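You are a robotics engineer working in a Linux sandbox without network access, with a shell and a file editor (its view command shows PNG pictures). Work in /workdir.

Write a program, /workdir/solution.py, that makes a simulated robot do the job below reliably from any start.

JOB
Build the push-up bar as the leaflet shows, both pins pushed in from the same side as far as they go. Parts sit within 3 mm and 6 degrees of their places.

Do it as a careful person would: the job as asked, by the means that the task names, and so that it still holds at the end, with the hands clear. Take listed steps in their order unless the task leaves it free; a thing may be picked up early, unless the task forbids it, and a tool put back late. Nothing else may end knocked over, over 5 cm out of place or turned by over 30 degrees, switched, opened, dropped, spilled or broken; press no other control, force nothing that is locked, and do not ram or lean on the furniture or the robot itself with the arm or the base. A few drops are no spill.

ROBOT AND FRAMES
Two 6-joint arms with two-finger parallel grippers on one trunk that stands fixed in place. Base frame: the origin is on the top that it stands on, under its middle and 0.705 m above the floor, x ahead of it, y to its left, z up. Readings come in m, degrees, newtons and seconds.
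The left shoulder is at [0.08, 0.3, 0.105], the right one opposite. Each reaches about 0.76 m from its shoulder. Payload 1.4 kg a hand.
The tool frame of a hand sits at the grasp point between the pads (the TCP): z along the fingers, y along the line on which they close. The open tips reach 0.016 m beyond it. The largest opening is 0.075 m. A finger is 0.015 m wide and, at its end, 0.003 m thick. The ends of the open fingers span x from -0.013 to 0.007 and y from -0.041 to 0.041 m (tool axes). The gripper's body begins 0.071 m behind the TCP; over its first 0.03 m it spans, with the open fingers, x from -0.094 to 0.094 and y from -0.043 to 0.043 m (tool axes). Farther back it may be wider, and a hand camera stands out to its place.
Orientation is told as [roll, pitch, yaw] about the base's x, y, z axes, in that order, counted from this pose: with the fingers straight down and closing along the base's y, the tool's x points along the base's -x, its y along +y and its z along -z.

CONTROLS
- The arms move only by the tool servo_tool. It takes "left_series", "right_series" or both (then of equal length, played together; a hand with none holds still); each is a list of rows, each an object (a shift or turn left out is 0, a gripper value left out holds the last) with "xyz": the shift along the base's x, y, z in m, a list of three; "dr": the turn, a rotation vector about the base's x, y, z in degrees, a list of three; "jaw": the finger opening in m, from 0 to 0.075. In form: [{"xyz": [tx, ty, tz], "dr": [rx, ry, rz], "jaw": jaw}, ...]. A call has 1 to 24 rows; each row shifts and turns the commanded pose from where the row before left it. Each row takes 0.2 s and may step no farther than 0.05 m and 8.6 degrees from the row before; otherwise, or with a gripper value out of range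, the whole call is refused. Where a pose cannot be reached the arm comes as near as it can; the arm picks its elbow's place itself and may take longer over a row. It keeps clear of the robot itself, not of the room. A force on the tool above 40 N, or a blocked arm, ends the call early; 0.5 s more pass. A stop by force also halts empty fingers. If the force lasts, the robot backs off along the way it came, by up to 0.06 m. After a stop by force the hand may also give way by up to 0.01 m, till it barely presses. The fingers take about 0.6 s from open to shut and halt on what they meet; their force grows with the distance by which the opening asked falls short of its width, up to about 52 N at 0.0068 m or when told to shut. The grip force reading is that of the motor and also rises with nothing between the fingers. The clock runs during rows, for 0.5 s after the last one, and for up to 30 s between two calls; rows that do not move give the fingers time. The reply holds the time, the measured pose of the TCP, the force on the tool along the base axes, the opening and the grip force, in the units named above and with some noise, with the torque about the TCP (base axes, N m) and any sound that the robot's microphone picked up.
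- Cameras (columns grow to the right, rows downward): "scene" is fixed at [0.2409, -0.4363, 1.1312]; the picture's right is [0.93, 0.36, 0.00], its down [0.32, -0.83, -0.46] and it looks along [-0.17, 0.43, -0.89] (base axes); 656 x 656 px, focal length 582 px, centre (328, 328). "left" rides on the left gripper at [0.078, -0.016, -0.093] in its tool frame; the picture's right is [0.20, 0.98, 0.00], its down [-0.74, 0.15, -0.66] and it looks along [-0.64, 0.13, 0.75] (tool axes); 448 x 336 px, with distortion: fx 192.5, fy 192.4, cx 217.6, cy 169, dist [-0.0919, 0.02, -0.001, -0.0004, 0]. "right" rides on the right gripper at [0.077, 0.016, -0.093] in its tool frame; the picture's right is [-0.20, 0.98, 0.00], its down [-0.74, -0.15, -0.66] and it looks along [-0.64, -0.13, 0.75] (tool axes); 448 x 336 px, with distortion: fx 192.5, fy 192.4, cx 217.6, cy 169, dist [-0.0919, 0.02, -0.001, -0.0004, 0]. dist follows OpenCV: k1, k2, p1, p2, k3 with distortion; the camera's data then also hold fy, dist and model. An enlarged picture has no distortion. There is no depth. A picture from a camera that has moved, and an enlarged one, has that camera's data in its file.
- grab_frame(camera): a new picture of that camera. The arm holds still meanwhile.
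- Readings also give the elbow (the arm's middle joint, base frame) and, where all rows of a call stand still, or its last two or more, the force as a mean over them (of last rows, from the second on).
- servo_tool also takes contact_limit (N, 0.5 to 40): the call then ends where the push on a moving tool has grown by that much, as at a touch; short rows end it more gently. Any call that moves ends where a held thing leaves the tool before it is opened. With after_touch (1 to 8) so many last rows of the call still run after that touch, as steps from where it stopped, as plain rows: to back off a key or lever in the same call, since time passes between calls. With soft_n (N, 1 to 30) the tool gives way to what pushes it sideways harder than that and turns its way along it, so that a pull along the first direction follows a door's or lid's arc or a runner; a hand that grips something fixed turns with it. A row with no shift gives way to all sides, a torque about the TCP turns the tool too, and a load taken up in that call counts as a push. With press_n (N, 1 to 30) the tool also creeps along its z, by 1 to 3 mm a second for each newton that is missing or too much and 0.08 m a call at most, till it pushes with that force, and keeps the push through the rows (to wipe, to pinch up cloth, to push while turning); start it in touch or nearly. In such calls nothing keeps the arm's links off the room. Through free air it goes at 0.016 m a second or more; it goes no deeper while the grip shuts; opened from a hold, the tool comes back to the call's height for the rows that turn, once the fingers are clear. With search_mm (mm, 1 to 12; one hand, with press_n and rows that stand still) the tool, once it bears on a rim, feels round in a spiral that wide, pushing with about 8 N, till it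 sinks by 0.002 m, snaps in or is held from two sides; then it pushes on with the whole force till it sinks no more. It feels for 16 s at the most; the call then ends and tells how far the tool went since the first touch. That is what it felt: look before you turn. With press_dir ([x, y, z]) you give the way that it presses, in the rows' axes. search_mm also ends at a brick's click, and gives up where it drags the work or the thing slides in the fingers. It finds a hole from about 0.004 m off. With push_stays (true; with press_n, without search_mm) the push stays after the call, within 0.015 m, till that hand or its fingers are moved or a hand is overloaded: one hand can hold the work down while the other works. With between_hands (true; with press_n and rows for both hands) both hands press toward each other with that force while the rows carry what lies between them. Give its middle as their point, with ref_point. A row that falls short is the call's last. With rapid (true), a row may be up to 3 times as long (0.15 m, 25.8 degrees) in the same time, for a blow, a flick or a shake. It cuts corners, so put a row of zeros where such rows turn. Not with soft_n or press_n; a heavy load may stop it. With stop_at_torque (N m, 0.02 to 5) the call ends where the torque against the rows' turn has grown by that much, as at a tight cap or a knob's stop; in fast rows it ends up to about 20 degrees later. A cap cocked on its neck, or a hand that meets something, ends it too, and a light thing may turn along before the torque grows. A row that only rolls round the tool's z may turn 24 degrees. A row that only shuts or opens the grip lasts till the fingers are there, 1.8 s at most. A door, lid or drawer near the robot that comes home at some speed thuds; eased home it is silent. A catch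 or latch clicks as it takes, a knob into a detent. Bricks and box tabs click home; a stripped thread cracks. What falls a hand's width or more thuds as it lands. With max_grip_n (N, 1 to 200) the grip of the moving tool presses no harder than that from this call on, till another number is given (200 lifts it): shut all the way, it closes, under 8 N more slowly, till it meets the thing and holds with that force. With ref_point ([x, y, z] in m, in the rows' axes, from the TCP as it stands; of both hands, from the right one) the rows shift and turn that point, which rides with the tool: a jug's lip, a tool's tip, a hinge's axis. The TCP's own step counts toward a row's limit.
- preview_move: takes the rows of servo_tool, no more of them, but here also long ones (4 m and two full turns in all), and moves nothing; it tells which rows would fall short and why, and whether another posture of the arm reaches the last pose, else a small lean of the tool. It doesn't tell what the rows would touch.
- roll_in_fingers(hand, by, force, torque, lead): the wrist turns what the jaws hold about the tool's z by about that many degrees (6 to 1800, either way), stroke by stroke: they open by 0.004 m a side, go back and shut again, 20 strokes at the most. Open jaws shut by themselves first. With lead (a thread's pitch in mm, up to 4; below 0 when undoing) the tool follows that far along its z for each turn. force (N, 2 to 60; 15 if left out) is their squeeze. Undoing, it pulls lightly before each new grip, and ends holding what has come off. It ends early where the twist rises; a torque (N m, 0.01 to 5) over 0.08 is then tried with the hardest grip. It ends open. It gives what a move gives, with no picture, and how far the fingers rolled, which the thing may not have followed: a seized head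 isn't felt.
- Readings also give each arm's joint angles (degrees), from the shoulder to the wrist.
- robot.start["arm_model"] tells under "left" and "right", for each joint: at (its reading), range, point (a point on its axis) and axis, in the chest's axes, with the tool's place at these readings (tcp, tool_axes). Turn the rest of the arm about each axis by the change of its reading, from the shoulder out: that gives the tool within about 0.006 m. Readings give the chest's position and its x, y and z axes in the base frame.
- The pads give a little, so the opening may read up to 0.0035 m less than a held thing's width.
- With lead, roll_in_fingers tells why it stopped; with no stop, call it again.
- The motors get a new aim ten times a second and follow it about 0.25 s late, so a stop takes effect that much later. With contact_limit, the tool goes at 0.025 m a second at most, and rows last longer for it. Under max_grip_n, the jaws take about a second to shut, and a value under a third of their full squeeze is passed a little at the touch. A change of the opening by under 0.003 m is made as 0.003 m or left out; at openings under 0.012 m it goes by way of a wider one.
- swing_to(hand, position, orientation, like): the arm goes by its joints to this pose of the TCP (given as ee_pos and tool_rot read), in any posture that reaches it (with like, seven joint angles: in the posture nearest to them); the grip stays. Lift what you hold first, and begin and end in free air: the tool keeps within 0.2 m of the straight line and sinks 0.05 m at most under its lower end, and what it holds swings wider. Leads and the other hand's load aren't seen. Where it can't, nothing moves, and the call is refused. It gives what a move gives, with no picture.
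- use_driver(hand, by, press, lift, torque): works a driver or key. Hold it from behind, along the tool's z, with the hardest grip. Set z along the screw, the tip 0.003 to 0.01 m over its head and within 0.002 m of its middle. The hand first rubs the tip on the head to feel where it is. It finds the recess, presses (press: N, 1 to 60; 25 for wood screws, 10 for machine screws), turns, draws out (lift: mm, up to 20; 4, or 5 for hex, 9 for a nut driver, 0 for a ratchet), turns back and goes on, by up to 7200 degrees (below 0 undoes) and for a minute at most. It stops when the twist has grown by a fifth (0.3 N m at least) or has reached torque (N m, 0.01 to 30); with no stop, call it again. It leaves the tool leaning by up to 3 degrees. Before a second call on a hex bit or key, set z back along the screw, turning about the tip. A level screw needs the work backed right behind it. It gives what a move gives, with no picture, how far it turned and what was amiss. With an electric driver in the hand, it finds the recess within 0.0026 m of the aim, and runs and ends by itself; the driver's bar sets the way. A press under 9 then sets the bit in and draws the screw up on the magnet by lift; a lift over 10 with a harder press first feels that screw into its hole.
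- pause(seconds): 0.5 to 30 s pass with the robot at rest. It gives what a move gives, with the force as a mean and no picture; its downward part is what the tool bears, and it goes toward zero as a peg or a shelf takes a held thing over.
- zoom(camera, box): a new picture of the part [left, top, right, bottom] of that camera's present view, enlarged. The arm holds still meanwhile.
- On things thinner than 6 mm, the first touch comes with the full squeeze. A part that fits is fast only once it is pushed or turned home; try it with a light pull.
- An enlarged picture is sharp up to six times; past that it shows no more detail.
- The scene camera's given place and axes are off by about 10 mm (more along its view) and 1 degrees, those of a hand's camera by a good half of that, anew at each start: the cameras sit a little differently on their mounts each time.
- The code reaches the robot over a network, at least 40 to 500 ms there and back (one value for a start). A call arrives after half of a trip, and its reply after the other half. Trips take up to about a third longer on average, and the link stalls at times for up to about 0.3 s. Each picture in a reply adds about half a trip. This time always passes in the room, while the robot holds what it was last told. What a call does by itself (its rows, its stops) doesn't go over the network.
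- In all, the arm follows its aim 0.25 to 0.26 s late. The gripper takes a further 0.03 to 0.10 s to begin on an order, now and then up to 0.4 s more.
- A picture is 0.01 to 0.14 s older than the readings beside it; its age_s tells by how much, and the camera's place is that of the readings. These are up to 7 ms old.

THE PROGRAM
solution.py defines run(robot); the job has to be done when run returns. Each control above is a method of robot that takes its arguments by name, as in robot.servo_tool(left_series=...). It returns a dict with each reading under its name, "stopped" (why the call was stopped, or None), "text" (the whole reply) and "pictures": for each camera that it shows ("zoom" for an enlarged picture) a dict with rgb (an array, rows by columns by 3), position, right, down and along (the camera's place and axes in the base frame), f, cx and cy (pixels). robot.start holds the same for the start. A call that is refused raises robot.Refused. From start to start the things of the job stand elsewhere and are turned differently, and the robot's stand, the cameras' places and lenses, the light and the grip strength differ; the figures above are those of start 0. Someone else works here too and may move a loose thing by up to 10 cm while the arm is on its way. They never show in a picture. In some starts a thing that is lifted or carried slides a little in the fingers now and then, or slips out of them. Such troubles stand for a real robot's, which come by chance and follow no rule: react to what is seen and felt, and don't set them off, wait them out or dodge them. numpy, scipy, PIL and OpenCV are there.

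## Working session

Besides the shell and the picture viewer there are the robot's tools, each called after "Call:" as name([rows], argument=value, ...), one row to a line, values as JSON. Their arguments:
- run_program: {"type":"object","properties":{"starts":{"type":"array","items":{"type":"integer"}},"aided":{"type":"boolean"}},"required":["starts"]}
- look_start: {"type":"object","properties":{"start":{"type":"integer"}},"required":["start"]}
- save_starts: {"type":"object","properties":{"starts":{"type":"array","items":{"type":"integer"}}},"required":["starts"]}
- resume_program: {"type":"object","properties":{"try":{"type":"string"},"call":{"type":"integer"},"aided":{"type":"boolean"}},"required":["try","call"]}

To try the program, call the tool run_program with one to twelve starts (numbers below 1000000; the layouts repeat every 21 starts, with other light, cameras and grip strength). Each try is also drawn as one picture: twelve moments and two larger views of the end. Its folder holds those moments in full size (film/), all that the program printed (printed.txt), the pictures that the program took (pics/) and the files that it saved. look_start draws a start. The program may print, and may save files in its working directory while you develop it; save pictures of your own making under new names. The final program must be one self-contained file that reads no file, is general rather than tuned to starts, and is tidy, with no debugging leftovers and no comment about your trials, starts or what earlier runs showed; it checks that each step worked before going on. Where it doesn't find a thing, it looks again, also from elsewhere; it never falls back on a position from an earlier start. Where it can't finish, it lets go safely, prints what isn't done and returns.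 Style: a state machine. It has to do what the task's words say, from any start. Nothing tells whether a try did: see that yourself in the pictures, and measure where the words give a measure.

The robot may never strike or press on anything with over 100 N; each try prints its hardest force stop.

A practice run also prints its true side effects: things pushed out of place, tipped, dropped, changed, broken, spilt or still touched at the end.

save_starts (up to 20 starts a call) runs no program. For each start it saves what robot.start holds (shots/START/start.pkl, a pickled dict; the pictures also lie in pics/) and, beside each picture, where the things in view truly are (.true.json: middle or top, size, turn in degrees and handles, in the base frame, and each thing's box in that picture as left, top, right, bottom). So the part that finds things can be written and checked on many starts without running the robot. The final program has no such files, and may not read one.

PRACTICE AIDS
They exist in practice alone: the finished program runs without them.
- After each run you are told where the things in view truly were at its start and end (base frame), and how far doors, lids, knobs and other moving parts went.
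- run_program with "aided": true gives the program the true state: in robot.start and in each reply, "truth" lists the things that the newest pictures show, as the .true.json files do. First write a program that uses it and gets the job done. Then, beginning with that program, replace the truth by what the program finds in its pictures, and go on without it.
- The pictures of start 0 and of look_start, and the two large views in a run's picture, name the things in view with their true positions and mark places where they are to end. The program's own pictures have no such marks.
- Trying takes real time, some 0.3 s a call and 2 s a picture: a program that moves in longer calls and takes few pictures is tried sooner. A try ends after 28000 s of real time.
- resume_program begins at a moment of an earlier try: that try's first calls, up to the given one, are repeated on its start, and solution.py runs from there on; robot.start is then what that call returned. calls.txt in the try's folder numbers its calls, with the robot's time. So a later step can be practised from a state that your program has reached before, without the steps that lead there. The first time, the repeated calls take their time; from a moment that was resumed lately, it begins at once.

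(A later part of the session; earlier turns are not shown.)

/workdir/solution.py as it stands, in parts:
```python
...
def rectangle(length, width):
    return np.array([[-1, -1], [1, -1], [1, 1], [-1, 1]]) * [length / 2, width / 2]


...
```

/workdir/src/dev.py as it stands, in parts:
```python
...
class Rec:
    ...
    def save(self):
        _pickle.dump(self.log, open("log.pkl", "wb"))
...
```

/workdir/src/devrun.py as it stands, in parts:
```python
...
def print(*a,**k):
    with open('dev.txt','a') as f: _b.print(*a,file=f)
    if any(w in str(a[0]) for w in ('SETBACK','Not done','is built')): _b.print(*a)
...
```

Call:
run_program(starts=[248,250,255,256,257,258,261,262,265,266,268,272])

```text
start 248: the program ran to its end; ended at 750 s after 396 calls; force stops 0; side effects: none; picture: runs/032_start248/film.png
truly, at the start (base frame, m): bar sole middle [0.152, -0.072, 0.012], turned 26.0 degrees; grip bar middle [0.44, 0.168, 0.022], turned 43.0 degrees; bar upright middle [0.288, 0.177, 0.063], turned 43.0 degrees; locking pin middle [0.395, 0.276, 0.041], turned 43.0 degrees; bar upright middle [0.34, 0.225, 0.063], turned 43.0 degrees; locking pin middle [0.443, 0.32, 0.041], turned 43.0 degrees; bar tray middle [0.403, 0.208, 0.014], turned 43.0 degrees; coffee pad middle [0.371, 0.513, 0.018], turned 135.0 degrees; coffee pad middle [0.371, 0.513, 0.006], turned 135.0 degrees; coffee mill middle [0.516, 0.502, 0.083], turned 45.0 degrees; coffee mill drawer middle [0.532, 0.486, 0.032], slid to 0.0 (shut 0.0, open 0.075); coffee mill crank middle [0.564, 0.549, 0.198], turned to 0.0 degrees (shut 0.0, open 360.0); coffee dripper middle [0.333, 0.626, 0.159], turned -55.0 degrees; coffee carafe middle [0.335, 0.623, 0.058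], turned -55.0 degrees; cup of coffee beans middle [0.544, 0.629, 0.035], turned 135.0 degrees; mug middle [0.662, 0.583, 0.046], turned -75.0 degrees
truly, at the end (base frame, m): bar sole middle [0.152, -0.072, 0.012], turned 26.0 degrees; grip bar middle [0.152, -0.071, 0.102], turned 26.0 degrees; bar upright middle [0.058, -0.118, 0.066], turned -154.0 degrees; locking pin middle [0.061, -0.123, 0.101], turned 26.0 degrees; bar upright middle [0.246, -0.025, 0.066], turned 26.0 degrees; locking pin middle [0.249, -0.03, 0.101], turned -154.0 degrees; coffee dripper middle [0.333, 0.626, 0.159], turned -55.0 degrees; coffee carafe middle [0.335, 0.623, 0.058], turned -55.0 degrees; coffee pad middle [0.371, 0.513, 0.018], turned 135.0 degrees; coffee pad middle [0.371, 0.513, 0.006], turned 135.0 degrees; coffee mill crank middle [0.564, 0.549, 0.198], turned to 0.0 degrees (shut 0.0, open 360.0); coffee mill middle [0.516, 0.502, 0.083], turned 45.0 degrees; coffee mill drawer middle [0.532, 0.486, 0.032], slid to 0.0 (shut 0.0, open 0.075)
truly, parts that move: coffee mill drawer slides from 0 (shut) to 75 (open) mm: 0 at the start, 0 to 0 on the way, 0 at the end; coffee mill crank turns from 0 (shut) to 360 (open) degrees: 0 at the start, 0 to 0 on the way, 0 at the end
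The push-up bar is built, with both pins pushed home from the same side.

start 250: the program ran to its end; ended at 520 s after 350 calls; force stops 0; side effects: none; picture: runs/032_start250/film.png
truly, at the start (base frame, m): bar sole middle [0.218, 0.035, 0.012], turned 32.0 degrees; grip bar middle [0.518, 0.231, 0.022], turned 45.0 degrees; bar upright middle [0.366, 0.235, 0.063], turned 45.0 degrees; locking pin middle [0.469, 0.337, 0.041], turned 45.0 degrees; bar upright middle [0.416, 0.284, 0.063], turned 45.0 degrees; locking pin middle [0.515, 0.383, 0.041], turned 45.0 degrees; bar tray middle [0.479, 0.27, 0.014], turned 45.0 degrees; coffee pad middle [0.442, 0.583, 0.018], turned 135.0 degrees; coffee pad middle [0.442, 0.583, 0.006], turned 135.0 degrees; coffee mill middle [0.587, 0.573, 0.083], turned 45.0 degrees; coffee mill crank middle [0.634, 0.62, 0.198], turned to 0.0 degrees (shut 0.0, open 360.0); coffee carafe middle [0.406, 0.693, 0.058], turned -55.0 degrees
truly, at the end (base frame, m): bar sole middle [0.218, 0.035, 0.012], turned 32.0 degrees; grip bar middle [0.218, 0.035, 0.102], turned 32.0 degrees; bar upright middle [0.129, -0.021, 0.066], turned -148.0 degrees; locking pin middle [0.132, -0.026, 0.101], turned 32.0 degrees; bar upright middle [0.306, 0.091, 0.066], turned 32.0 degrees; locking pin middle [0.31, 0.086, 0.101], turned 32.0 degrees; coffee carafe middle [0.406, 0.693, 0.058], turned -55.0 degrees; coffee pad middle [0.442, 0.583, 0.018], turned 135.0 degrees; coffee pad middle [0.442, 0.583, 0.006], turned 135.0 degrees; coffee mill middle [0.587, 0.573, 0.083], turned 45.0 degrees; coffee mill crank middle [0.634, 0.62, 0.198], turned to 0.0 degrees (shut 0.0, open 360.0); bar tray middle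 [0.48, 0.27, 0.014], turned 45.0 degrees
truly, parts that move: coffee mill crank turns from 0 (shut) to 360 (open) degrees: 0 at the start, 0 to 0 on the way, 0 at the end; coffee mill drawer slides from 0 (shut) to 75 (open) mm: 0 at the start, 0 to 0 on the way, 0 at the end
The push-up bar is built, with both pins pushed home from the same side.

start 255: the program ran to its end; ended at 715 s after 367 calls; force stops 0; side effects: none; picture: runs/032_start255/film.png
truly, at the start (base frame, m): bar sole middle [0.211, -0.041, 0.012], turned 32.0 degrees; grip bar middle [0.455, 0.155, 0.022], turned 41.0 degrees; bar upright middle [0.304, 0.168, 0.063], turned 41.0 degrees; locking pin middle [0.413, 0.264, 0.041], turned 41.0 degrees; bar upright middle [0.356, 0.215, 0.063], turned 41.0 degrees; locking pin middle [0.461, 0.307, 0.041], turned 41.0 degrees; bar tray middle [0.419, 0.197, 0.014], turned 41.0 degrees; coffee pad middle [0.371, 0.513, 0.018], turned 135.0 degrees; coffee pad middle [0.371, 0.513, 0.006], turned 135.0 degrees; coffee mill middle [0.516, 0.502, 0.083], turned 45.0 degrees; coffee mill crank middle [0.564, 0.549, 0.198], turned to 0.0 degrees (shut 0.0, open 360.0); coffee dripper middle [0.333, 0.626, 0.159], turned -55.0 degrees; coffee carafe middle [0.335, 0.623, 0.058], turned -55.0 degrees; cup of coffee beans middle [0.544, 0.629, 0.035], turned 135.0 degrees
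truly, at the end (base frame, m): bar sole middle [0.211, -0.041, 0.012], turned 32.0 degrees; grip bar middle [0.211, -0.041, 0.102], turned 32.0 degrees; bar upright middle [0.122, -0.096, 0.066], turned -148.0 degrees; locking pin middle [0.125, -0.102, 0.101], turned 32.0 degrees; bar upright middle [0.299, 0.016, 0.066], turned 32.0 degrees; locking pin middle [0.303, 0.011, 0.101], turned 32.0 degrees; coffee dripper middle [0.333, 0.626, 0.159], turned -55.0 degrees; coffee carafe middle [0.335, 0.623, 0.058], turned -55.0 degrees; coffee pad middle [0.371, 0.513, 0.018], turned 135.0 degrees; coffee pad middle [0.371, 0.513, 0.006], turned 135.0 degrees; coffee mill crank middle [0.564, 0.549, 0.198], turned to 0.0 degrees (shut 0.0, open 360.0); coffee mill middle [0.516, 0.502, 0.083], turned 45.0 degrees
truly, parts that move: coffee mill crank turns from 0 (shut) to 360 (open) degrees: 0 at the start, 0 to 0 on the way, 0 at the end; coffee mill drawer slides from 0 (shut) to 75 (open) mm: 0 at the start, 0 to 0 on the way, 0 at the end
The push-up bar is built, with both pins pushed home from the same side.

start 256: the program ran to its end; ended at 563 s after 307 calls; force stops 0; side effects: none; picture: runs/032_start256/film.png
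truly, at the start (base frame, m): bar sole middle [0.213, 0.004, 0.012], turned 47.0 degrees; grip bar middle [0.527, 0.225, 0.022], turned 38.0 degrees; bar upright middle [0.377, 0.246, 0.063], turned 38.0 degrees; locking pin middle [0.49, 0.336, 0.041], turned 38.0 degrees; bar upright middle [0.432, 0.29, 0.063], turned 38.0 degrees; locking pin middle [0.541, 0.377, 0.041], turned 38.0 degrees; bar tray middle [0.493, 0.268, 0.014], turned 38.0 degrees; coffee pad middle [0.442, 0.583, 0.018], turned 135.0 degrees; coffee pad middle [0.442, 0.583, 0.006], turned 135.0 degrees; coffee mill middle [0.587, 0.573, 0.083], turned 45.0 degrees; coffee mill crank middle [0.634, 0.62, 0.198], turned to 0.0 degrees (shut 0.0, open 360.0); coffee carafe middle [0.406, 0.693, 0.058], turned -55.0 degrees
truly, at the end (base frame, m): bar sole middle [0.213, 0.004, 0.012], turned 47.0 degrees; grip bar middle [0.212, 0.003, 0.102], turned 47.0 degrees; bar upright middle [0.141, -0.073, 0.066], turned -133.0 degrees; locking pin middle [0.145, -0.077, 0.101], turned 47.0 degrees; bar upright middle [0.284, 0.08, 0.066], turned 47.0 degrees; locking pin middle [0.289, 0.076, 0.101], turned -133.0 degrees; coffee pad middle [0.442, 0.583, 0.018], turned 135.0 degrees; coffee carafe middle [0.406, 0.693, 0.058], turned -55.0 degrees; coffee pad middle [0.442, 0.583, 0.006], turned 135.0 degrees; coffee mill middle [0.587, 0.573, 0.083], turned 45.0 degrees; coffee mill crank middle [0.634, 0.62, 0.198], turned to 0.0 degrees (shut 0.0, open 360.0); bar tray middle [0.493, 0.268, 0.014], turned 38.0 degrees
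truly, parts that move: coffee mill crank turns from 0 (shut) to 360 (open) degrees: 0 at the start, 0 to 0 on the way, 0 at the end; coffee mill drawer slides from 0 (shut) to 75 (open) mm: 0 at the start, 0 to 0 on the way, 0 at the end
The push-up bar is built, with both pins pushed home from the same side.

start 257: the program ran to its end; ended at 453 s after 301 calls; force stops 0; side effects: none; picture: runs/032_start257/film.png
truly, at the start (base frame, m): bar sole middle [0.16, -0.044, 0.012], turned 35.0 degrees; grip bar middle [0.451, 0.163, 0.022], turned 50.0 degrees; bar upright middle [0.3, 0.153, 0.063], turned 50.0 degrees; locking pin middle [0.393, 0.264, 0.041], turned 50.0 degrees; bar upright middle [0.345, 0.207, 0.063], turned 50.0 degrees; locking pin middle [0.435, 0.314, 0.041], turned 50.0 degrees; bar tray middle [0.409, 0.198, 0.014], turned 50.0 degrees; coffee pad middle [0.371, 0.513, 0.018], turned 135.0 degrees; coffee pad middle [0.371, 0.513, 0.006], turned 135.0 degrees; coffee mill middle [0.516, 0.502, 0.083], turned 45.0 degrees; coffee mill crank middle [0.564, 0.549, 0.198], turned to 0.0 degrees (shut 0.0, open 360.0); coffee carafe middle [0.335, 0.623, 0.058], turned -55.0 degrees; coffee dripper middle [0.333, 0.626, 0.159], turned -55.0 degrees; cup of coffee beans middle [0.544, 0.629, 0.035], turned 135.0 degrees
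truly, at the end (base frame, m): bar sole middle [0.16, -0.044, 0.012], turned 35.0 degrees; grip bar middle [0.159, -0.044, 0.102], turned 35.0 degrees; bar upright middle [0.074, -0.105, 0.066], turned -145.0 degrees; locking pin middle [0.077, -0.11, 0.101], turned -145.0 degrees; bar upright middle [0.245, 0.017, 0.066], turned 35.0 degrees; locking pin middle [0.249, 0.011, 0.101], turned -145.0 degrees; coffee dripper middle [0.333, 0.626, 0.159], turned -55.0 degrees; coffee carafe middle [0.335, 0.623, 0.058], turned -55.0 degrees; coffee pad middle [0.371, 0.513, 0.018], turned 135.0 degrees; coffee pad middle [0.371, 0.513, 0.006], turned 135.0 degrees; coffee mill crank middle [0.564, 0.549, 0.198], turned to 0.0 degrees (shut 0.0, open 360.0); coffee mill middle [0.516, 0.502, 0.083], turned 45.0 degrees; cup of coffee beans middle [0.544, 0.629, 0.035], turned 135.0 degrees; bar tray middle [0.409, 0.198, 0.014], turned 50.0 degrees
truly, parts that move: coffee mill crank turns from 0 (shut) to 360 (open) degrees: 0 at the start, 0 to 0 on the way, 0 at the end; coffee mill drawer slides from 0 (shut) to 75 (open) mm: 0 at the start, 0 to 0 on the way, 0 at the end
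The push-up bar is built, with both pins pushed home from the same side.

start 258: the program ran to its end; ended at 506 s after 358 calls; force stops 0; side effects: none; picture: runs/032_start258/film.png
truly, at the start (base frame, m): bar sole middle [0.183, 0.0, 0.012], turned 45.0 degrees; grip bar middle [0.462, 0.158, 0.022], turned 47.0 degrees; bar upright middle [0.31, 0.157, 0.063], turned 47.0 degrees; locking pin middle [0.409, 0.263, 0.041], turned 47.0 degrees; bar upright middle [0.358, 0.208, 0.063], turned 47.0 degrees; locking pin middle [0.453, 0.31, 0.041], turned 47.0 degrees; bar tray middle [0.422, 0.196, 0.014], turned 47.0 degrees; coffee pad middle [0.371, 0.513, 0.018], turned 135.0 degrees; coffee pad middle [0.371, 0.513, 0.006], turned 135.0 degrees; coffee mill middle [0.516, 0.502, 0.083], turned 45.0 degrees; coffee mill drawer middle [0.532, 0.486, 0.032], slid to 0.0 (shut 0.0, open 0.075); coffee mill crank middle [0.564, 0.549, 0.198], turned to 0.0 degrees (shut 0.0, open 360.0); coffee dripper middle [0.333, 0.626, 0.159], turned -55.0 degrees; coffee carafe middle [0.335, 0.623, 0.058], turned -55.0 degrees; cup of coffee beans middle [0.544, 0.629, 0.035], turned 135.0 degrees
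truly, at the end (base frame, m): bar sole middle [0.183, 0.0, 0.012], turned 45.0 degrees; grip bar middle [0.183, 0.0, 0.102], turned 45.0 degrees; bar upright middle [0.109, -0.074, 0.066], turned -135.0 degrees; locking pin middle [0.113, -0.078, 0.101], turned 45.0 degrees; bar upright middle [0.257, 0.074, 0.066], turned 45.0 degrees; locking pin middle [0.261, 0.07, 0.101], turned 45.0 degrees; coffee dripper middle [0.333, 0.626, 0.159], turned -55.0 degrees; coffee carafe middle [0.335, 0.623, 0.058], turned -55.0 degrees; coffee pad middle [0.371, 0.513, 0.018], turned 135.0 degrees; coffee pad middle [0.371, 0.513, 0.006], turned 135.0 degrees; coffee mill crank middle [0.564, 0.549, 0.198], turned to 0.0 degrees (shut 0.0, open 360.0); coffee mill middle [0.516, 0.502, 0.083], turned 45.0 degrees; coffee mill drawer middle [0.532, 0.486, 0.032], slid to 0.0 (shut 0.0, open 0.075); cup of coffee beans middle [0.544, 0.629, 0.035], turned 135.0 degrees; bar tray middle [0.422, 0.196, 0.014], turned 47.0 degrees
truly, parts that move: coffee mill drawer slides from 0 (shut) to 75 (open) mm: 0 at the start, 0 to 0 on the way, 0 at the end; coffee mill crank turns from 0 (shut) to 360 (open) degrees: 0 at the start, 0 to 0 on the way, 0 at the end
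The push-up bar is built, with both pins pushed home from the same side.

start 261: the program ran to its end; ended at 517 s after 315 calls; force stops 0; side effects: none; picture: runs/032_start261/film.png
truly, at the start (base frame, m): bar sole middle [0.169, -0.046, 0.012], turned 48.0 degrees; grip bar middle [0.441, 0.153, 0.022], turned 35.0 degrees; bar upright middle [0.292, 0.184, 0.063], turned 35.0 degrees; locking pin middle [0.411, 0.267, 0.041], turned 35.0 degrees; bar upright middle [0.35, 0.224, 0.063], turned 35.0 degrees; locking pin middle [0.465, 0.304, 0.041], turned 35.0 degrees; bar tray middle [0.41, 0.199, 0.014], turned 35.0 degrees; coffee pad middle [0.371, 0.513, 0.018], turned 135.0 degrees; coffee pad middle [0.371, 0.513, 0.006], turned 135.0 degrees; coffee mill middle [0.516, 0.502, 0.083], turned 45.0 degrees; coffee mill drawer middle [0.532, 0.486, 0.032], slid to 0.0 (shut 0.0, open 0.075); coffee mill crank middle [0.564, 0.549, 0.198], turned to 0.0 degrees (shut 0.0, open 360.0); coffee dripper middle [0.333, 0.626, 0.159], turned -55.0 degrees; coffee carafe middle [0.335, 0.623, 0.058], turned -55.0 degrees; cup of coffee beans middle [0.544, 0.629, 0.035], turned 135.0 degrees
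truly, at the end (base frame, m): bar sole middle [0.169, -0.046, 0.012], turned 48.0 degrees; grip bar middle [0.168, -0.047, 0.102], turned -132.0 degrees; bar upright middle [0.099, -0.124, 0.066], turned -132.0 degrees; locking pin middle [0.103, -0.129, 0.101], turned -132.0 degrees; bar upright middle [0.239, 0.032, 0.066], turned 48.0 degrees; locking pin middle [0.244, 0.028, 0.101], turned -132.0 degrees; coffee dripper middle [0.333, 0.626, 0.159], turned -55.0 degrees; coffee carafe middle [0.335, 0.623, 0.058], turned -55.0 degrees; coffee pad middle [0.371, 0.513, 0.018], turned 135.0 degrees; coffee pad middle [0.371, 0.513, 0.006], turned 135.0 degrees; coffee mill crank middle [0.564, 0.549, 0.198], turned to 0.0 degrees (shut 0.0, open 360.0); coffee mill middle [0.516, 0.502, 0.083], turned 45.0 degrees
truly, parts that move: coffee mill drawer slides from 0 (shut) to 75 (open) mm: 0 at the start, 0 to 0 on the way, 0 at the end; coffee mill crank turns from 0 (shut) to 360 (open) degrees: 0 at the start, 0 to 0 on the way, 0 at the end
The push-up bar is built, with both pins pushed home from the same side.

start 262: the program ran to its end; ended at 526 s after 345 calls; force stops 0; side effects: none; picture: runs/032_start262/film.png
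truly, at the start (base frame, m): bar sole middle [0.2, 0.026, 0.012], turned 45.0 degrees; grip bar middle [0.514, 0.241, 0.022], turned 48.0 degrees; bar upright middle [0.362, 0.238, 0.063], turned 48.0 degrees; locking pin middle [0.46, 0.345, 0.041], turned 48.0 degrees; bar upright middle [0.409, 0.289, 0.063], turned 48.0 degrees; locking pin middle [0.504, 0.393, 0.041], turned 48.0 degrees; bar tray middle [0.474, 0.278, 0.014], turned 48.0 degrees; coffee pad middle [0.442, 0.583, 0.018], turned 135.0 degrees; coffee pad middle [0.442, 0.583, 0.006], turned 135.0 degrees; coffee mill middle [0.587, 0.573, 0.083], turned 45.0 degrees; coffee mill drawer middle [0.603, 0.557, 0.032], slid to 0.0 (shut 0.0, open 0.075); coffee mill crank middle [0.634, 0.62, 0.198], turned to 0.0 degrees (shut 0.0, open 360.0); coffee carafe middle [0.406, 0.693, 0.058], turned -55.0 degrees
truly, at the end (base frame, m): bar sole middle [0.2, 0.026, 0.012], turned 45.0 degrees; grip bar middle [0.2, 0.026, 0.102], turned 45.0 degrees; bar upright middle [0.126, -0.048, 0.066], turned -135.0 degrees; locking pin middle [0.13, -0.052, 0.101], turned 46.0 degrees; bar upright middle [0.274, 0.101, 0.066], turned 44.0 degrees; locking pin middle [0.278, 0.097, 0.101], turned -136.0 degrees; coffee pad middle [0.442, 0.583, 0.018], turned 135.0 degrees; coffee carafe middle [0.406, 0.693, 0.058], turned -55.0 degrees; coffee pad middle [0.442, 0.583, 0.006], turned 135.0 degrees; bar tray middle [0.474, 0.278, 0.014], turned 48.0 degrees; coffee mill middle [0.587, 0.573, 0.083], turned 45.0 degrees; coffee mill crank middle [0.634, 0.62, 0.198], turned to 0.0 degrees (shut 0.0, open 360.0); coffee mill drawer middle [0.603, 0.557, 0.032], slid to 0.0 (shut 0.0, open 0.075)
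truly, parts that move: coffee mill drawer slides from 0 (shut) to 75 (open) mm: 0 at the start, 0 to 0 on the way, 0 at the end; coffee mill crank turns from 0 (shut) to 360 (open) degrees: 0 at the start, 0 to 0 on the way, 0 at the end
The push-up bar is built, with both pins pushed home from the same side.

start 265: the program ran to its end; ended at 505 s after 325 calls; force stops 0; side effects: none; picture: runs/032_start265/film.png
truly, at the start (base frame, m): bar sole middle [0.166, -0.083, 0.012], turned 72.0 degrees; grip bar middle [0.436, 0.143, 0.022], turned 26.0 degrees; bar upright middle [0.293, 0.195, 0.063], turned 26.0 degrees; locking pin middle [0.423, 0.259, 0.041], turned 26.0 degrees; bar upright middle [0.356, 0.226, 0.063], turned 26.0 degrees; locking pin middle [0.482, 0.288, 0.041], turned 26.0 degrees; bar tray middle [0.412, 0.192, 0.014], turned 26.0 degrees; coffee pad middle [0.371, 0.513, 0.018], turned 135.0 degrees; coffee pad middle [0.371, 0.513, 0.006], turned 135.0 degrees; coffee mill middle [0.516, 0.502, 0.083], turned 45.0 degrees; coffee mill crank middle [0.564, 0.549, 0.198], turned to 0.0 degrees (shut 0.0, open 360.0); coffee carafe middle [0.335, 0.623, 0.058], turned -55.0 degrees; cup of coffee beans middle [0.544, 0.629, 0.035], turned 135.0 degrees
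truly, at the end (base frame, m): bar sole middle [0.166, -0.083, 0.012], turned 72.0 degrees; grip bar middle [0.166, -0.083, 0.102], turned -108.0 degrees; bar upright middle [0.133, -0.182, 0.066], turned -108.0 degrees; locking pin middle [0.139, -0.184, 0.101], turned -108.0 degrees; bar upright middle [0.199, 0.017, 0.066], turned -108.0 degrees; locking pin middle [0.205, 0.015, 0.101], turned -108.0 degrees; coffee carafe middle [0.335, 0.623, 0.058], turned -55.0 degrees; coffee pad middle [0.371, 0.513, 0.018], turned 135.0 degrees; coffee pad middle [0.371, 0.513, 0.006], turned 135.0 degrees; coffee mill crank middle [0.564, 0.549, 0.198], turned to 0.0 degrees (shut 0.0, open 360.0); coffee mill middle [0.516, 0.502, 0.083], turned 45.0 degrees; cup of coffee beans middle [0.544, 0.629, 0.035], turned 135.0 degrees; bar tray middle [0.412, 0.192, 0.014], turned 26.0 degrees; kitchen scale middle [0.488, 0.785, 0.009], turned 45.0 degrees
truly, parts that move: coffee mill crank turns from 0 (shut) to 360 (open) degrees: 0 at the start, 0 to 0 on the way, 0 at the end; coffee mill drawer slides from 0 (shut) to 75 (open) mm: 0 at the start, 0 to 0 on the way, 0 at the end
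The push-up bar is built, with both pins pushed home from the same side.

start 266: the program ran to its end; ended at 575 s after 351 calls; force stops 0; side effects: none; picture: runs/032_start266/film.png
truly, at the start (base frame, m): bar sole middle [0.247, 0.038, 0.012], turned 24.0 degrees; grip bar middle [0.51, 0.231, 0.022], turned 41.0 degrees; bar upright middle [0.359, 0.246, 0.063], turned 41.0 degrees; locking pin middle [0.469, 0.341, 0.041], turned 41.0 degrees; bar upright middle [0.412, 0.292, 0.063], turned 41.0 degrees; locking pin middle [0.518, 0.383, 0.041], turned 41.0 degrees; bar tray middle [0.474, 0.273, 0.014], turned 41.0 degrees; coffee pad middle [0.442, 0.583, 0.018], turned 135.0 degrees; coffee pad middle [0.442, 0.583, 0.006], turned 135.0 degrees; coffee mill middle [0.587, 0.573, 0.083], turned 45.0 degrees; coffee mill crank middle [0.634, 0.62, 0.198], turned to 0.0 degrees (shut 0.0, open 360.0); coffee carafe middle [0.406, 0.693, 0.058], turned -55.0 degrees
truly, at the end (base frame, m): bar sole middle [0.247, 0.038, 0.012], turned 24.0 degrees; grip bar middle [0.246, 0.038, 0.102], turned 25.0 degrees; bar upright middle [0.151, -0.005, 0.066], turned 25.0 degrees; locking pin middle [0.153, -0.011, 0.101], turned 25.0 degrees; bar upright middle [0.342, 0.081, 0.066], turned 24.0 degrees; locking pin middle [0.344, 0.076, 0.101], turned 24.0 degrees; coffee carafe middle [0.406, 0.693, 0.058], turned -55.0 degrees; coffee pad middle [0.442, 0.583, 0.018], turned 135.0 degrees; coffee pad middle [0.442, 0.583, 0.006], turned 135.0 degrees; coffee mill middle [0.587, 0.573, 0.083], turned 45.0 degrees; bar tray middle [0.474, 0.273, 0.014], turned 41.0 degrees; coffee mill crank middle [0.634, 0.62, 0.198],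 turned to 0.0 degrees (shut 0.0, open 360.0)
truly, parts that move: coffee mill crank turns from 0 (shut) to 360 (open) degrees: 0 at the start, 0 to 0 on the way, 0 at the end; coffee mill drawer slides from 0 (shut) to 75 (open) mm: 0 at the start, 0 to 0 on the way, 0 at the end
The push-up bar is built, with both pins pushed home from the same side.

start 268: the program ran to its end; ended at 464 s after 326 calls; force stops 0; side effects: none; picture: runs/032_start268/film.png
truly, at the start (base frame, m): bar sole middle [0.235, 0.0, 0.012], turned 38.0 degrees; grip bar middle [0.483, 0.196, 0.022], turned 45.0 degrees; bar upright middle [0.331, 0.199, 0.063], turned 45.0 degrees; locking pin middle [0.433, 0.302, 0.041], turned 45.0 degrees; bar upright middle [0.379, 0.248, 0.064], turned 45.0 degrees; locking pin middle [0.479, 0.348, 0.041], turned 45.0 degrees; bar tray middle [0.444, 0.235, 0.014], turned 45.0 degrees; coffee pad middle [0.407, 0.548, 0.018], turned 135.0 degrees; coffee pad middle [0.407, 0.548, 0.006], turned 135.0 degrees; coffee mill middle [0.552, 0.537, 0.083], turned 45.0 degrees; coffee mill crank middle [0.599, 0.585, 0.198], turned to 0.0 degrees (shut 0.0, open 360.0); coffee dripper middle [0.368, 0.661, 0.159], turned -55.0 degrees; coffee carafe middle [0.37, 0.658, 0.058], turned -55.0 degrees; cup of coffee beans middle [0.58, 0.665, 0.035], turned 135.0 degrees
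truly, at the end (base frame, m): bar sole middle [0.235, 0.0, 0.012], turned 38.0 degrees; grip bar middle [0.234, 0.0, 0.102], turned 38.0 degrees; bar upright middle [0.151, -0.064, 0.066], turned -142.0 degrees; locking pin middle [0.155, -0.069, 0.101], turned -142.0 degrees; bar upright middle [0.317, 0.064, 0.066], turned 38.0 degrees; locking pin middle [0.321, 0.06, 0.101], turned 38.0 degrees; coffee dripper middle [0.368, 0.661, 0.159], turned -55.0 degrees; coffee carafe middle [0.37, 0.658, 0.058], turned -55.0 degrees; coffee pad middle [0.407, 0.548, 0.018], turned 135.0 degrees; coffee pad middle [0.407, 0.548, 0.006], turned 135.0 degrees; coffee mill middle [0.552, 0.537, 0.083], turned 45.0 degrees; coffee mill crank middle [0.599, 0.585, 0.198], turned to 0.0 degrees (shut 0.0, open 360.0); bar tray middle [0.444, 0.235, 0.014], turned 45.0 degrees; cup of coffee beans middle [0.58, 0.665, 0.035], turned 135.0 degrees
truly, parts that move: coffee mill crank turns from 0 (shut) to 360 (open) degrees: 0 at the start, 0 to 0 on the way, 0 at the end; coffee mill drawer slides from 0 (shut) to 75 (open) mm: 0 at the start, 0 to 0 on the way, 0 at the end
The push-up bar is built, with both pins pushed home from the same side.

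start 272: the program ran to its end; ended at 504 s after 313 calls; force stops 0; side effects: none; picture: runs/032_start272/film.png
truly, at the start (base frame, m): bar sole middle [0.184, -0.021, 0.012], turned 45.0 degrees; grip bar middle [0.446, 0.153, 0.022], turned 41.0 degrees; bar upright middle [0.294, 0.166, 0.063], turned 41.0 degrees; locking pin middle [0.404, 0.262, 0.041], turned 41.0 degrees; bar upright middle [0.347, 0.212, 0.063], turned 41.0 degrees; locking pin middle [0.453, 0.304, 0.041], turned 41.0 degrees; bar tray middle [0.41, 0.194, 0.014], turned 41.0 degrees; coffee pad middle [0.371, 0.513, 0.018], turned 135.0 degrees; coffee pad middle [0.371, 0.513, 0.006], turned 135.0 degrees; coffee mill middle [0.516, 0.502, 0.083], turned 45.0 degrees; coffee mill drawer middle [0.532, 0.486, 0.032], slid to 0.0 (shut 0.0, open 0.075); coffee mill crank middle [0.564, 0.549, 0.198], turned to 0.0 degrees (shut 0.0, open 360.0); coffee carafe middle [0.335, 0.623, 0.058], turned -55.0 degrees; coffee dripper middle [0.333, 0.626, 0.159], turned -55.0 degrees; cup of coffee beans middle [0.544, 0.629, 0.035], turned 135.0 degrees; mug middle [0.662, 0.583, 0.046], turned -75.0 degrees
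truly, at the end (base frame, m): bar sole middle [0.184, -0.021, 0.012], turned 45.0 degrees; grip bar middle [0.183, -0.021, 0.102], turned 45.0 degrees; bar upright middle [0.108, -0.095, 0.066], turned -135.0 degrees; locking pin middle [0.113, -0.099, 0.101], turned 45.0 degrees; bar upright middle [0.258, 0.053, 0.066], turned 44.0 degrees; locking pin middle [0.262, 0.049, 0.101], turned -135.0 degrees; coffee dripper middle [0.333, 0.626, 0.159], turned -55.0 degrees; coffee carafe middle [0.335, 0.623, 0.058], turned -55.0 degrees; coffee pad middle [0.371, 0.513, 0.018], turned 135.0 degrees; coffee pad middle [0.371, 0.513, 0.006], turned 135.0 degrees; coffee mill crank middle [0.564, 0.549, 0.198], turned to 0.0 degrees (shut 0.0, open 360.0); coffee mill middle [0.516, 0.502, 0.083], turned 45.0 degrees; coffee mill drawer middle [0.532, 0.486, 0.032], slid to 0.0 (shut 0.0, open 0.075); cup of coffee beans middle [0.544, 0.629, 0.035], turned 135.0 degrees; bar tray middle [0.41, 0.194, 0.014], turned 41.0 degrees
truly, parts that move: coffee mill drawer slides from 0 (shut) to 75 (open) mm: 0 at the start, 0 to 0 on the way, 0 at the end; coffee mill crank turns from 0 (shut) to 360 (open) degrees: 0 at the start, 0 to 0 on the way, 0 at the end
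The push-up bar is built, with both pins pushed home from the same side.
```

```bash
cd /workdir; cmp solution.py runs/032_start248/solution.py && echo "solution.py is the file tried in run 032"; cat > tmp/m032.py <<'EOF'
import numpy as np, glob, os
from PIL import Image, ImageDraw
E={
248:((.152,-.072),26,(.152,-.071),26,[((.058,-.118),-154,(.061,-.123)),((.246,-.025),26,(.249,-.03))]),
250:((.218,.035),32,(.218,.035),32,[((.129,-.021),-148,(.132,-.026)),((.306,.091),32,(.31,.086))]),
255:((.211,-.041),32,(.211,-.041),32,[((.122,-.096),-148,(.125,-.102)),((.299,.016),32,(.303,.011))]),
256:((.213,.004),47,(.212,.003),47,[((.141,-.073),-133,(.145,-.077)),((.284,.08),47,(.289,.076))]),
257:((.16,-.044),35,(.159,-.044),35,[((.074,-.105),-145,(.077,-.11)),((.245,.017),35,(.249,.011))]),
258:((.183,0),45,(.183,0),45,[((.109,-.074),-135,(.113,-.078)),((.257,.074),45,(.261,.07))]),
261:((.169,-.046),48,(.168,-.047),-132,[((.099,-.124),-132,(.103,-.129)),((.239,.032),48,(.244,.028))]),
262:((.2,.026),45,(.2,.026),45,[((.126,-.048),-135,(.13,-.052)),((.274,.101),44,(.278,.097))]),
265:((.166,-.083),72,(.166,-.083),-108,[((.133,-.182),-108,(.139,-.184)),((.199,.017),-108,(.205,.015))]),
266:((.247,.038),24,(.246,.038),25,[((.151,-.005),25,(.153,-.011)),((.342,.081),24,(.344,.076))]),
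268:((.235,0),38,(.234,0),38,[((.151,-.064),-142,(.155,-.069)),((.317,.064),38,(.321,.06))]),
272:((.184,-.021),45,(.183,-.021),45,[((.108,-.095),-135,(.113,-.099)),((.258,.053),44,(.262,.049))])}
w=450; S=Image.new('RGB',(4*w,3*w)); d=ImageDraw.Draw(S); items=[]
for i,(k,(s,a,b,ba,ups)) in enumerate(E.items()):
    s=np.array(s);r=np.radians(a);x=np.array([np.cos(r),np.sin(r)]);y=np.array([-x[1],x[0]])
    out=f'{k}: bar {1e3*np.linalg.norm(b-s):.1f} mm {(ba-a+90)%180-90} deg'
    for sg,(u,ua,p) in zip((-1,1),ups):
        u=np.array(u);p=np.array(p)
        out+=f' | upright {1e3*np.linalg.norm(u-s-sg*.105*x):.1f} mm {(ua-a+90)%180-90} deg, pin {1e3*(p-u)@y:+.1f}'
    sc=[int(os.path.basename(f)[:3]) for f in sorted(glob.glob(f'runs/032_start{k}/pics/*_scene.png'))]
    L=[l.split() for l in open(f'runs/032_start{k}/calls.txt') if l[0].isdigit()]
    print(out,'| extra surveys',sc[3:-1],'stops',[l[0] for l in L if l[3]=='swing_to']); items+=[(k,n) for n in sc[3:-1]]
    for j in [j for j,l in enumerate(L) if l[3]=='grab_frame'][2:-1]:
        print('      ',L[j][0],' '.join(('%s%.1f'%(L[m][3][:2],float(L[m][1])-float(L[m-1][1])) if L[m][3]!='zoom' else 'z') for m in range(j-15,j+1)))
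    im=Image.open(f'runs/032_start{k}/pics/{sc[-1]+1:03d}_zoom.png').convert('RGB');im.thumbnail((w,w))
    S.paste(im,((i%4)*w,(i//4)*w));d.rectangle([(i%4)*w,(i//4)*w,(i%4)*w+30,(i//4)*w+12],fill='black');d.text(((i%4)*w+2,(i//4)*w),str(k),fill='yellow')
S.save('tmp/sb/ends032.png')
w=280; S=Image.new('RGB',(7*w,max(1,len(items))*w)); d=ImageDraw.Draw(S)
for r,(k,n) in enumerate(items):
    fs=sorted(glob.glob(f'runs/032_start{k}/pics/*.png')); i=[os.path.basename(f) for f in fs].index(f'{n:03d}_scene.png')
    for c,f in enumerate(fs[i-4:i+3]):
        im=Image.open(f).convert('RGB');im.thumbnail((w,w));S.paste(im,(c*w,r*w));d.rectangle([c*w,r*w,c*w+125,r*w+12],fill='black');d.text((c*w+2,r*w),f'{k} '+os.path.basename(f),fill='yellow')
S.save('tmp/sb/set032.png')
EOF
python3 tmp/m032.py
```

```text
solution.py is the file tried in run 032
248: bar 1.0 mm 0 deg | upright 0.4 mm 0 deg, pin -5.8 | upright 1.0 mm 0 deg, pin -5.8 | extra surveys [189] stops ['156']
       161 z se2.5 z z se2.3 z z se1.9 se1.2 se2.1 sw0.8 se1.4 se2.4 se5.6 se3.8 gr0.1
250: bar 0.0 mm 0 deg | upright 0.4 mm 0 deg, pin -5.8 | upright 1.1 mm 0 deg, pin -6.4 | extra surveys [267] stops ['227']
       231 se4.4 se9.8 se2.2 z se2.4 z se2.8 z se2.3 se0.9 se2.2 sw0.8 se0.9 se2.4 se5.0 gr0.0
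255: bar 0.0 mm 0 deg | upright 0.6 mm 0 deg, pin -6.7 | upright 1.7 mm 0 deg, pin -6.4 | extra surveys [211] stops ['171']
       177 z z se6.0 z z se4.6 z z se3.5 sw0.9 se2.9 se5.7 se2.9 se5.7 se1.7 gr0.2
256: bar 1.4 mm 0 deg | upright 0.4 mm 0 deg, pin -5.7 | upright 1.0 mm 0 deg, pin -6.4 | extra surveys [] stops []
257: bar 1.0 mm 0 deg | upright 0.8 mm 0 deg, pin -5.8 | upright 1.3 mm 0 deg, pin -7.2 | extra surveys [] stops []
258: bar 0.0 mm 0 deg | upright 0.3 mm 0 deg, pin -5.7 | upright 0.3 mm 0 deg, pin -5.7 | extra surveys [] stops []
261: bar 1.4 mm 0 deg | upright 0.3 mm 0 deg, pin -6.3 | upright 0.3 mm 0 deg, pin -6.4 | extra surveys [] stops []
262: bar 0.0 mm 0 deg | upright 0.3 mm 0 deg, pin -5.7 | upright 0.8 mm -1 deg, pin -5.7 | extra surveys [] stops []
265: bar 0.0 mm 0 deg | upright 1.0 mm 0 deg, pin -6.3 | upright 0.6 mm 0 deg, pin -6.3 | extra surveys [] stops []
266: bar 1.0 mm 1 deg | upright 0.3 mm 1 deg, pin -6.3 | upright 1.0 mm 0 deg, pin -5.4 | extra surveys [] stops []
268: bar 1.0 mm 0 deg | upright 1.4 mm 0 deg, pin -6.4 | upright 1.0 mm 0 deg, pin -5.6 | extra surveys [] stops []
272: bar 1.0 mm 0 deg | upright 1.8 mm 0 deg, pin -6.4 | upright 0.3 mm -1 deg, pin -5.7 | extra surveys [] stops []
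```

View /workdir/tmp/sb/ends032.png

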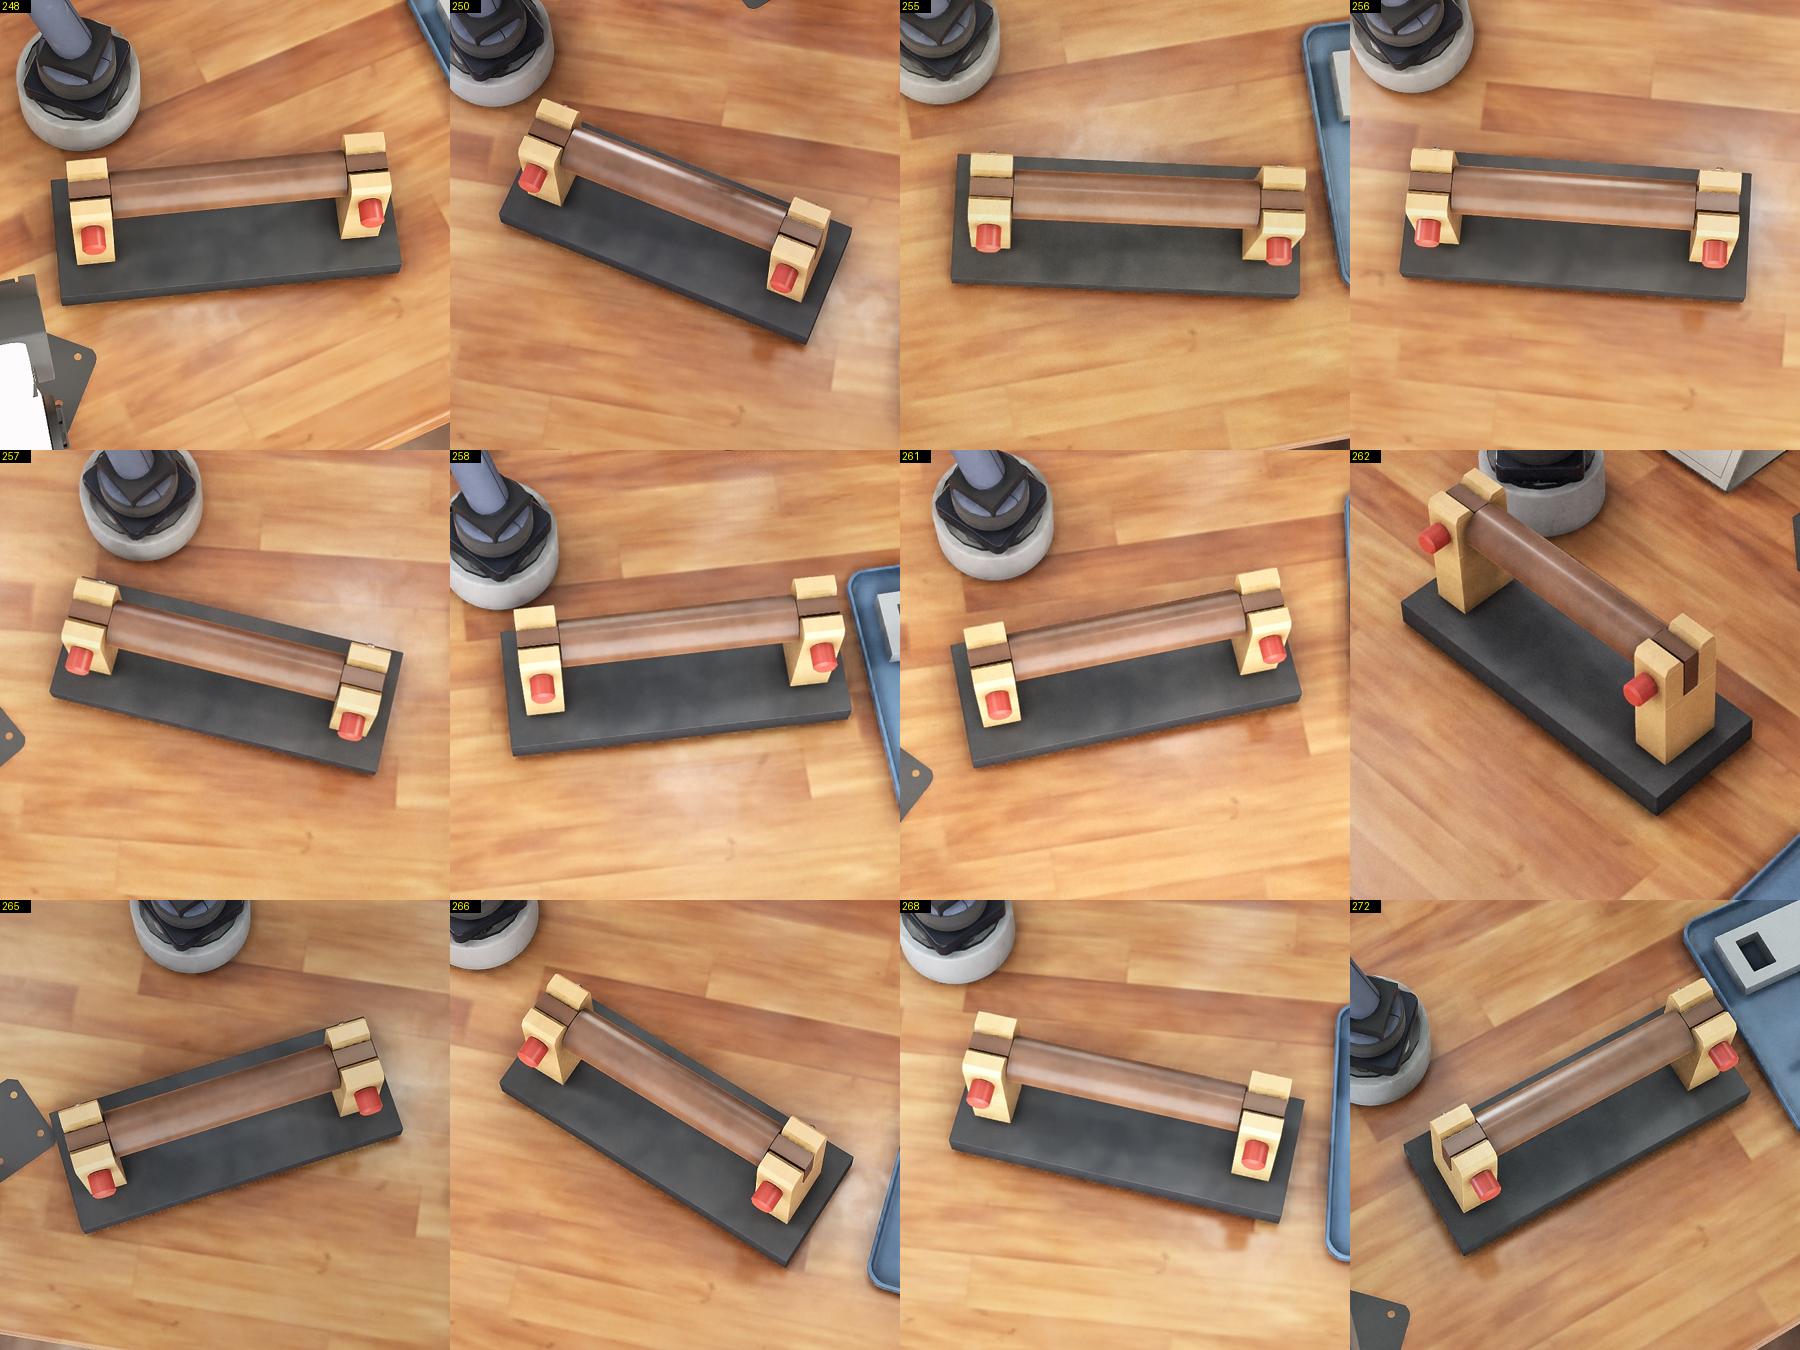

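View /workdir/tmp/sb/set032.png

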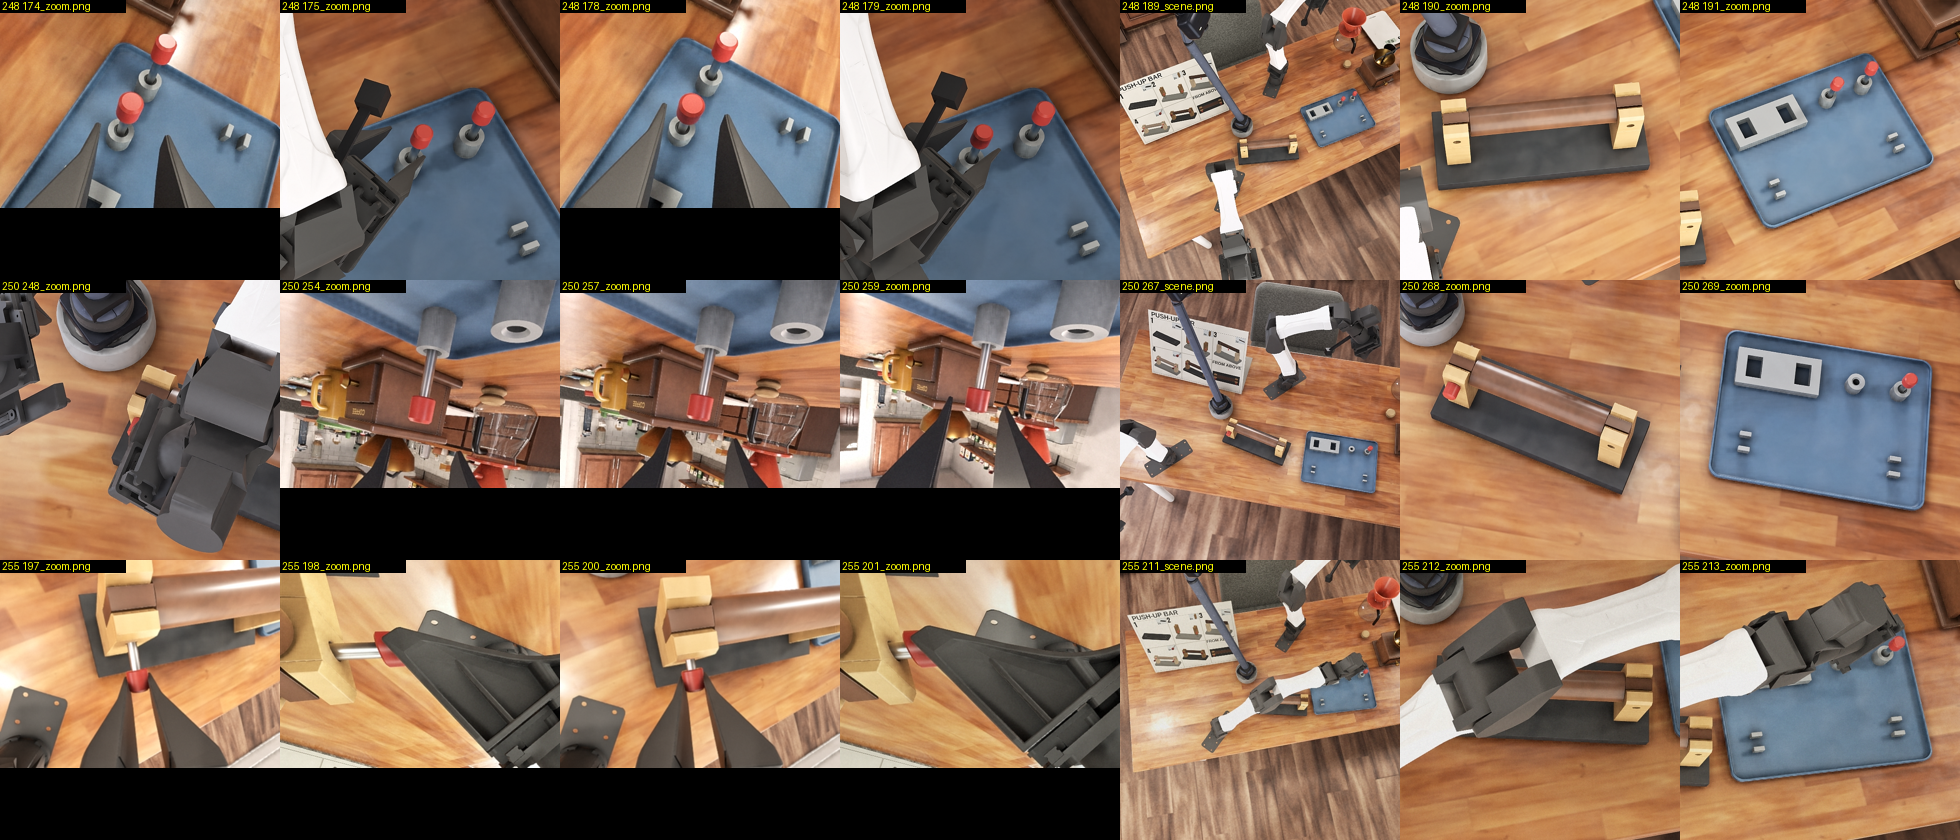

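```bash
cd /workdir && ls -la solution.py && cmp solution.py tmp/cand2.py && echo same_as_cand2 && python3 -m py_compile solution.py && echo compiles && wc -l solution.py && grep -nE "open\(|np\.load|pickle|imwrite|imread|truth" solution.py | head; ls -d */ | head -50
```

```text
-rw-r--r-- 1 agent agent 118822 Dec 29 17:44 solution.py
same_as_cand2
compiles
2379 solution.py
__pycache__/
old/
pics/
runs/
shots/
src/
start0/
tmp/
```

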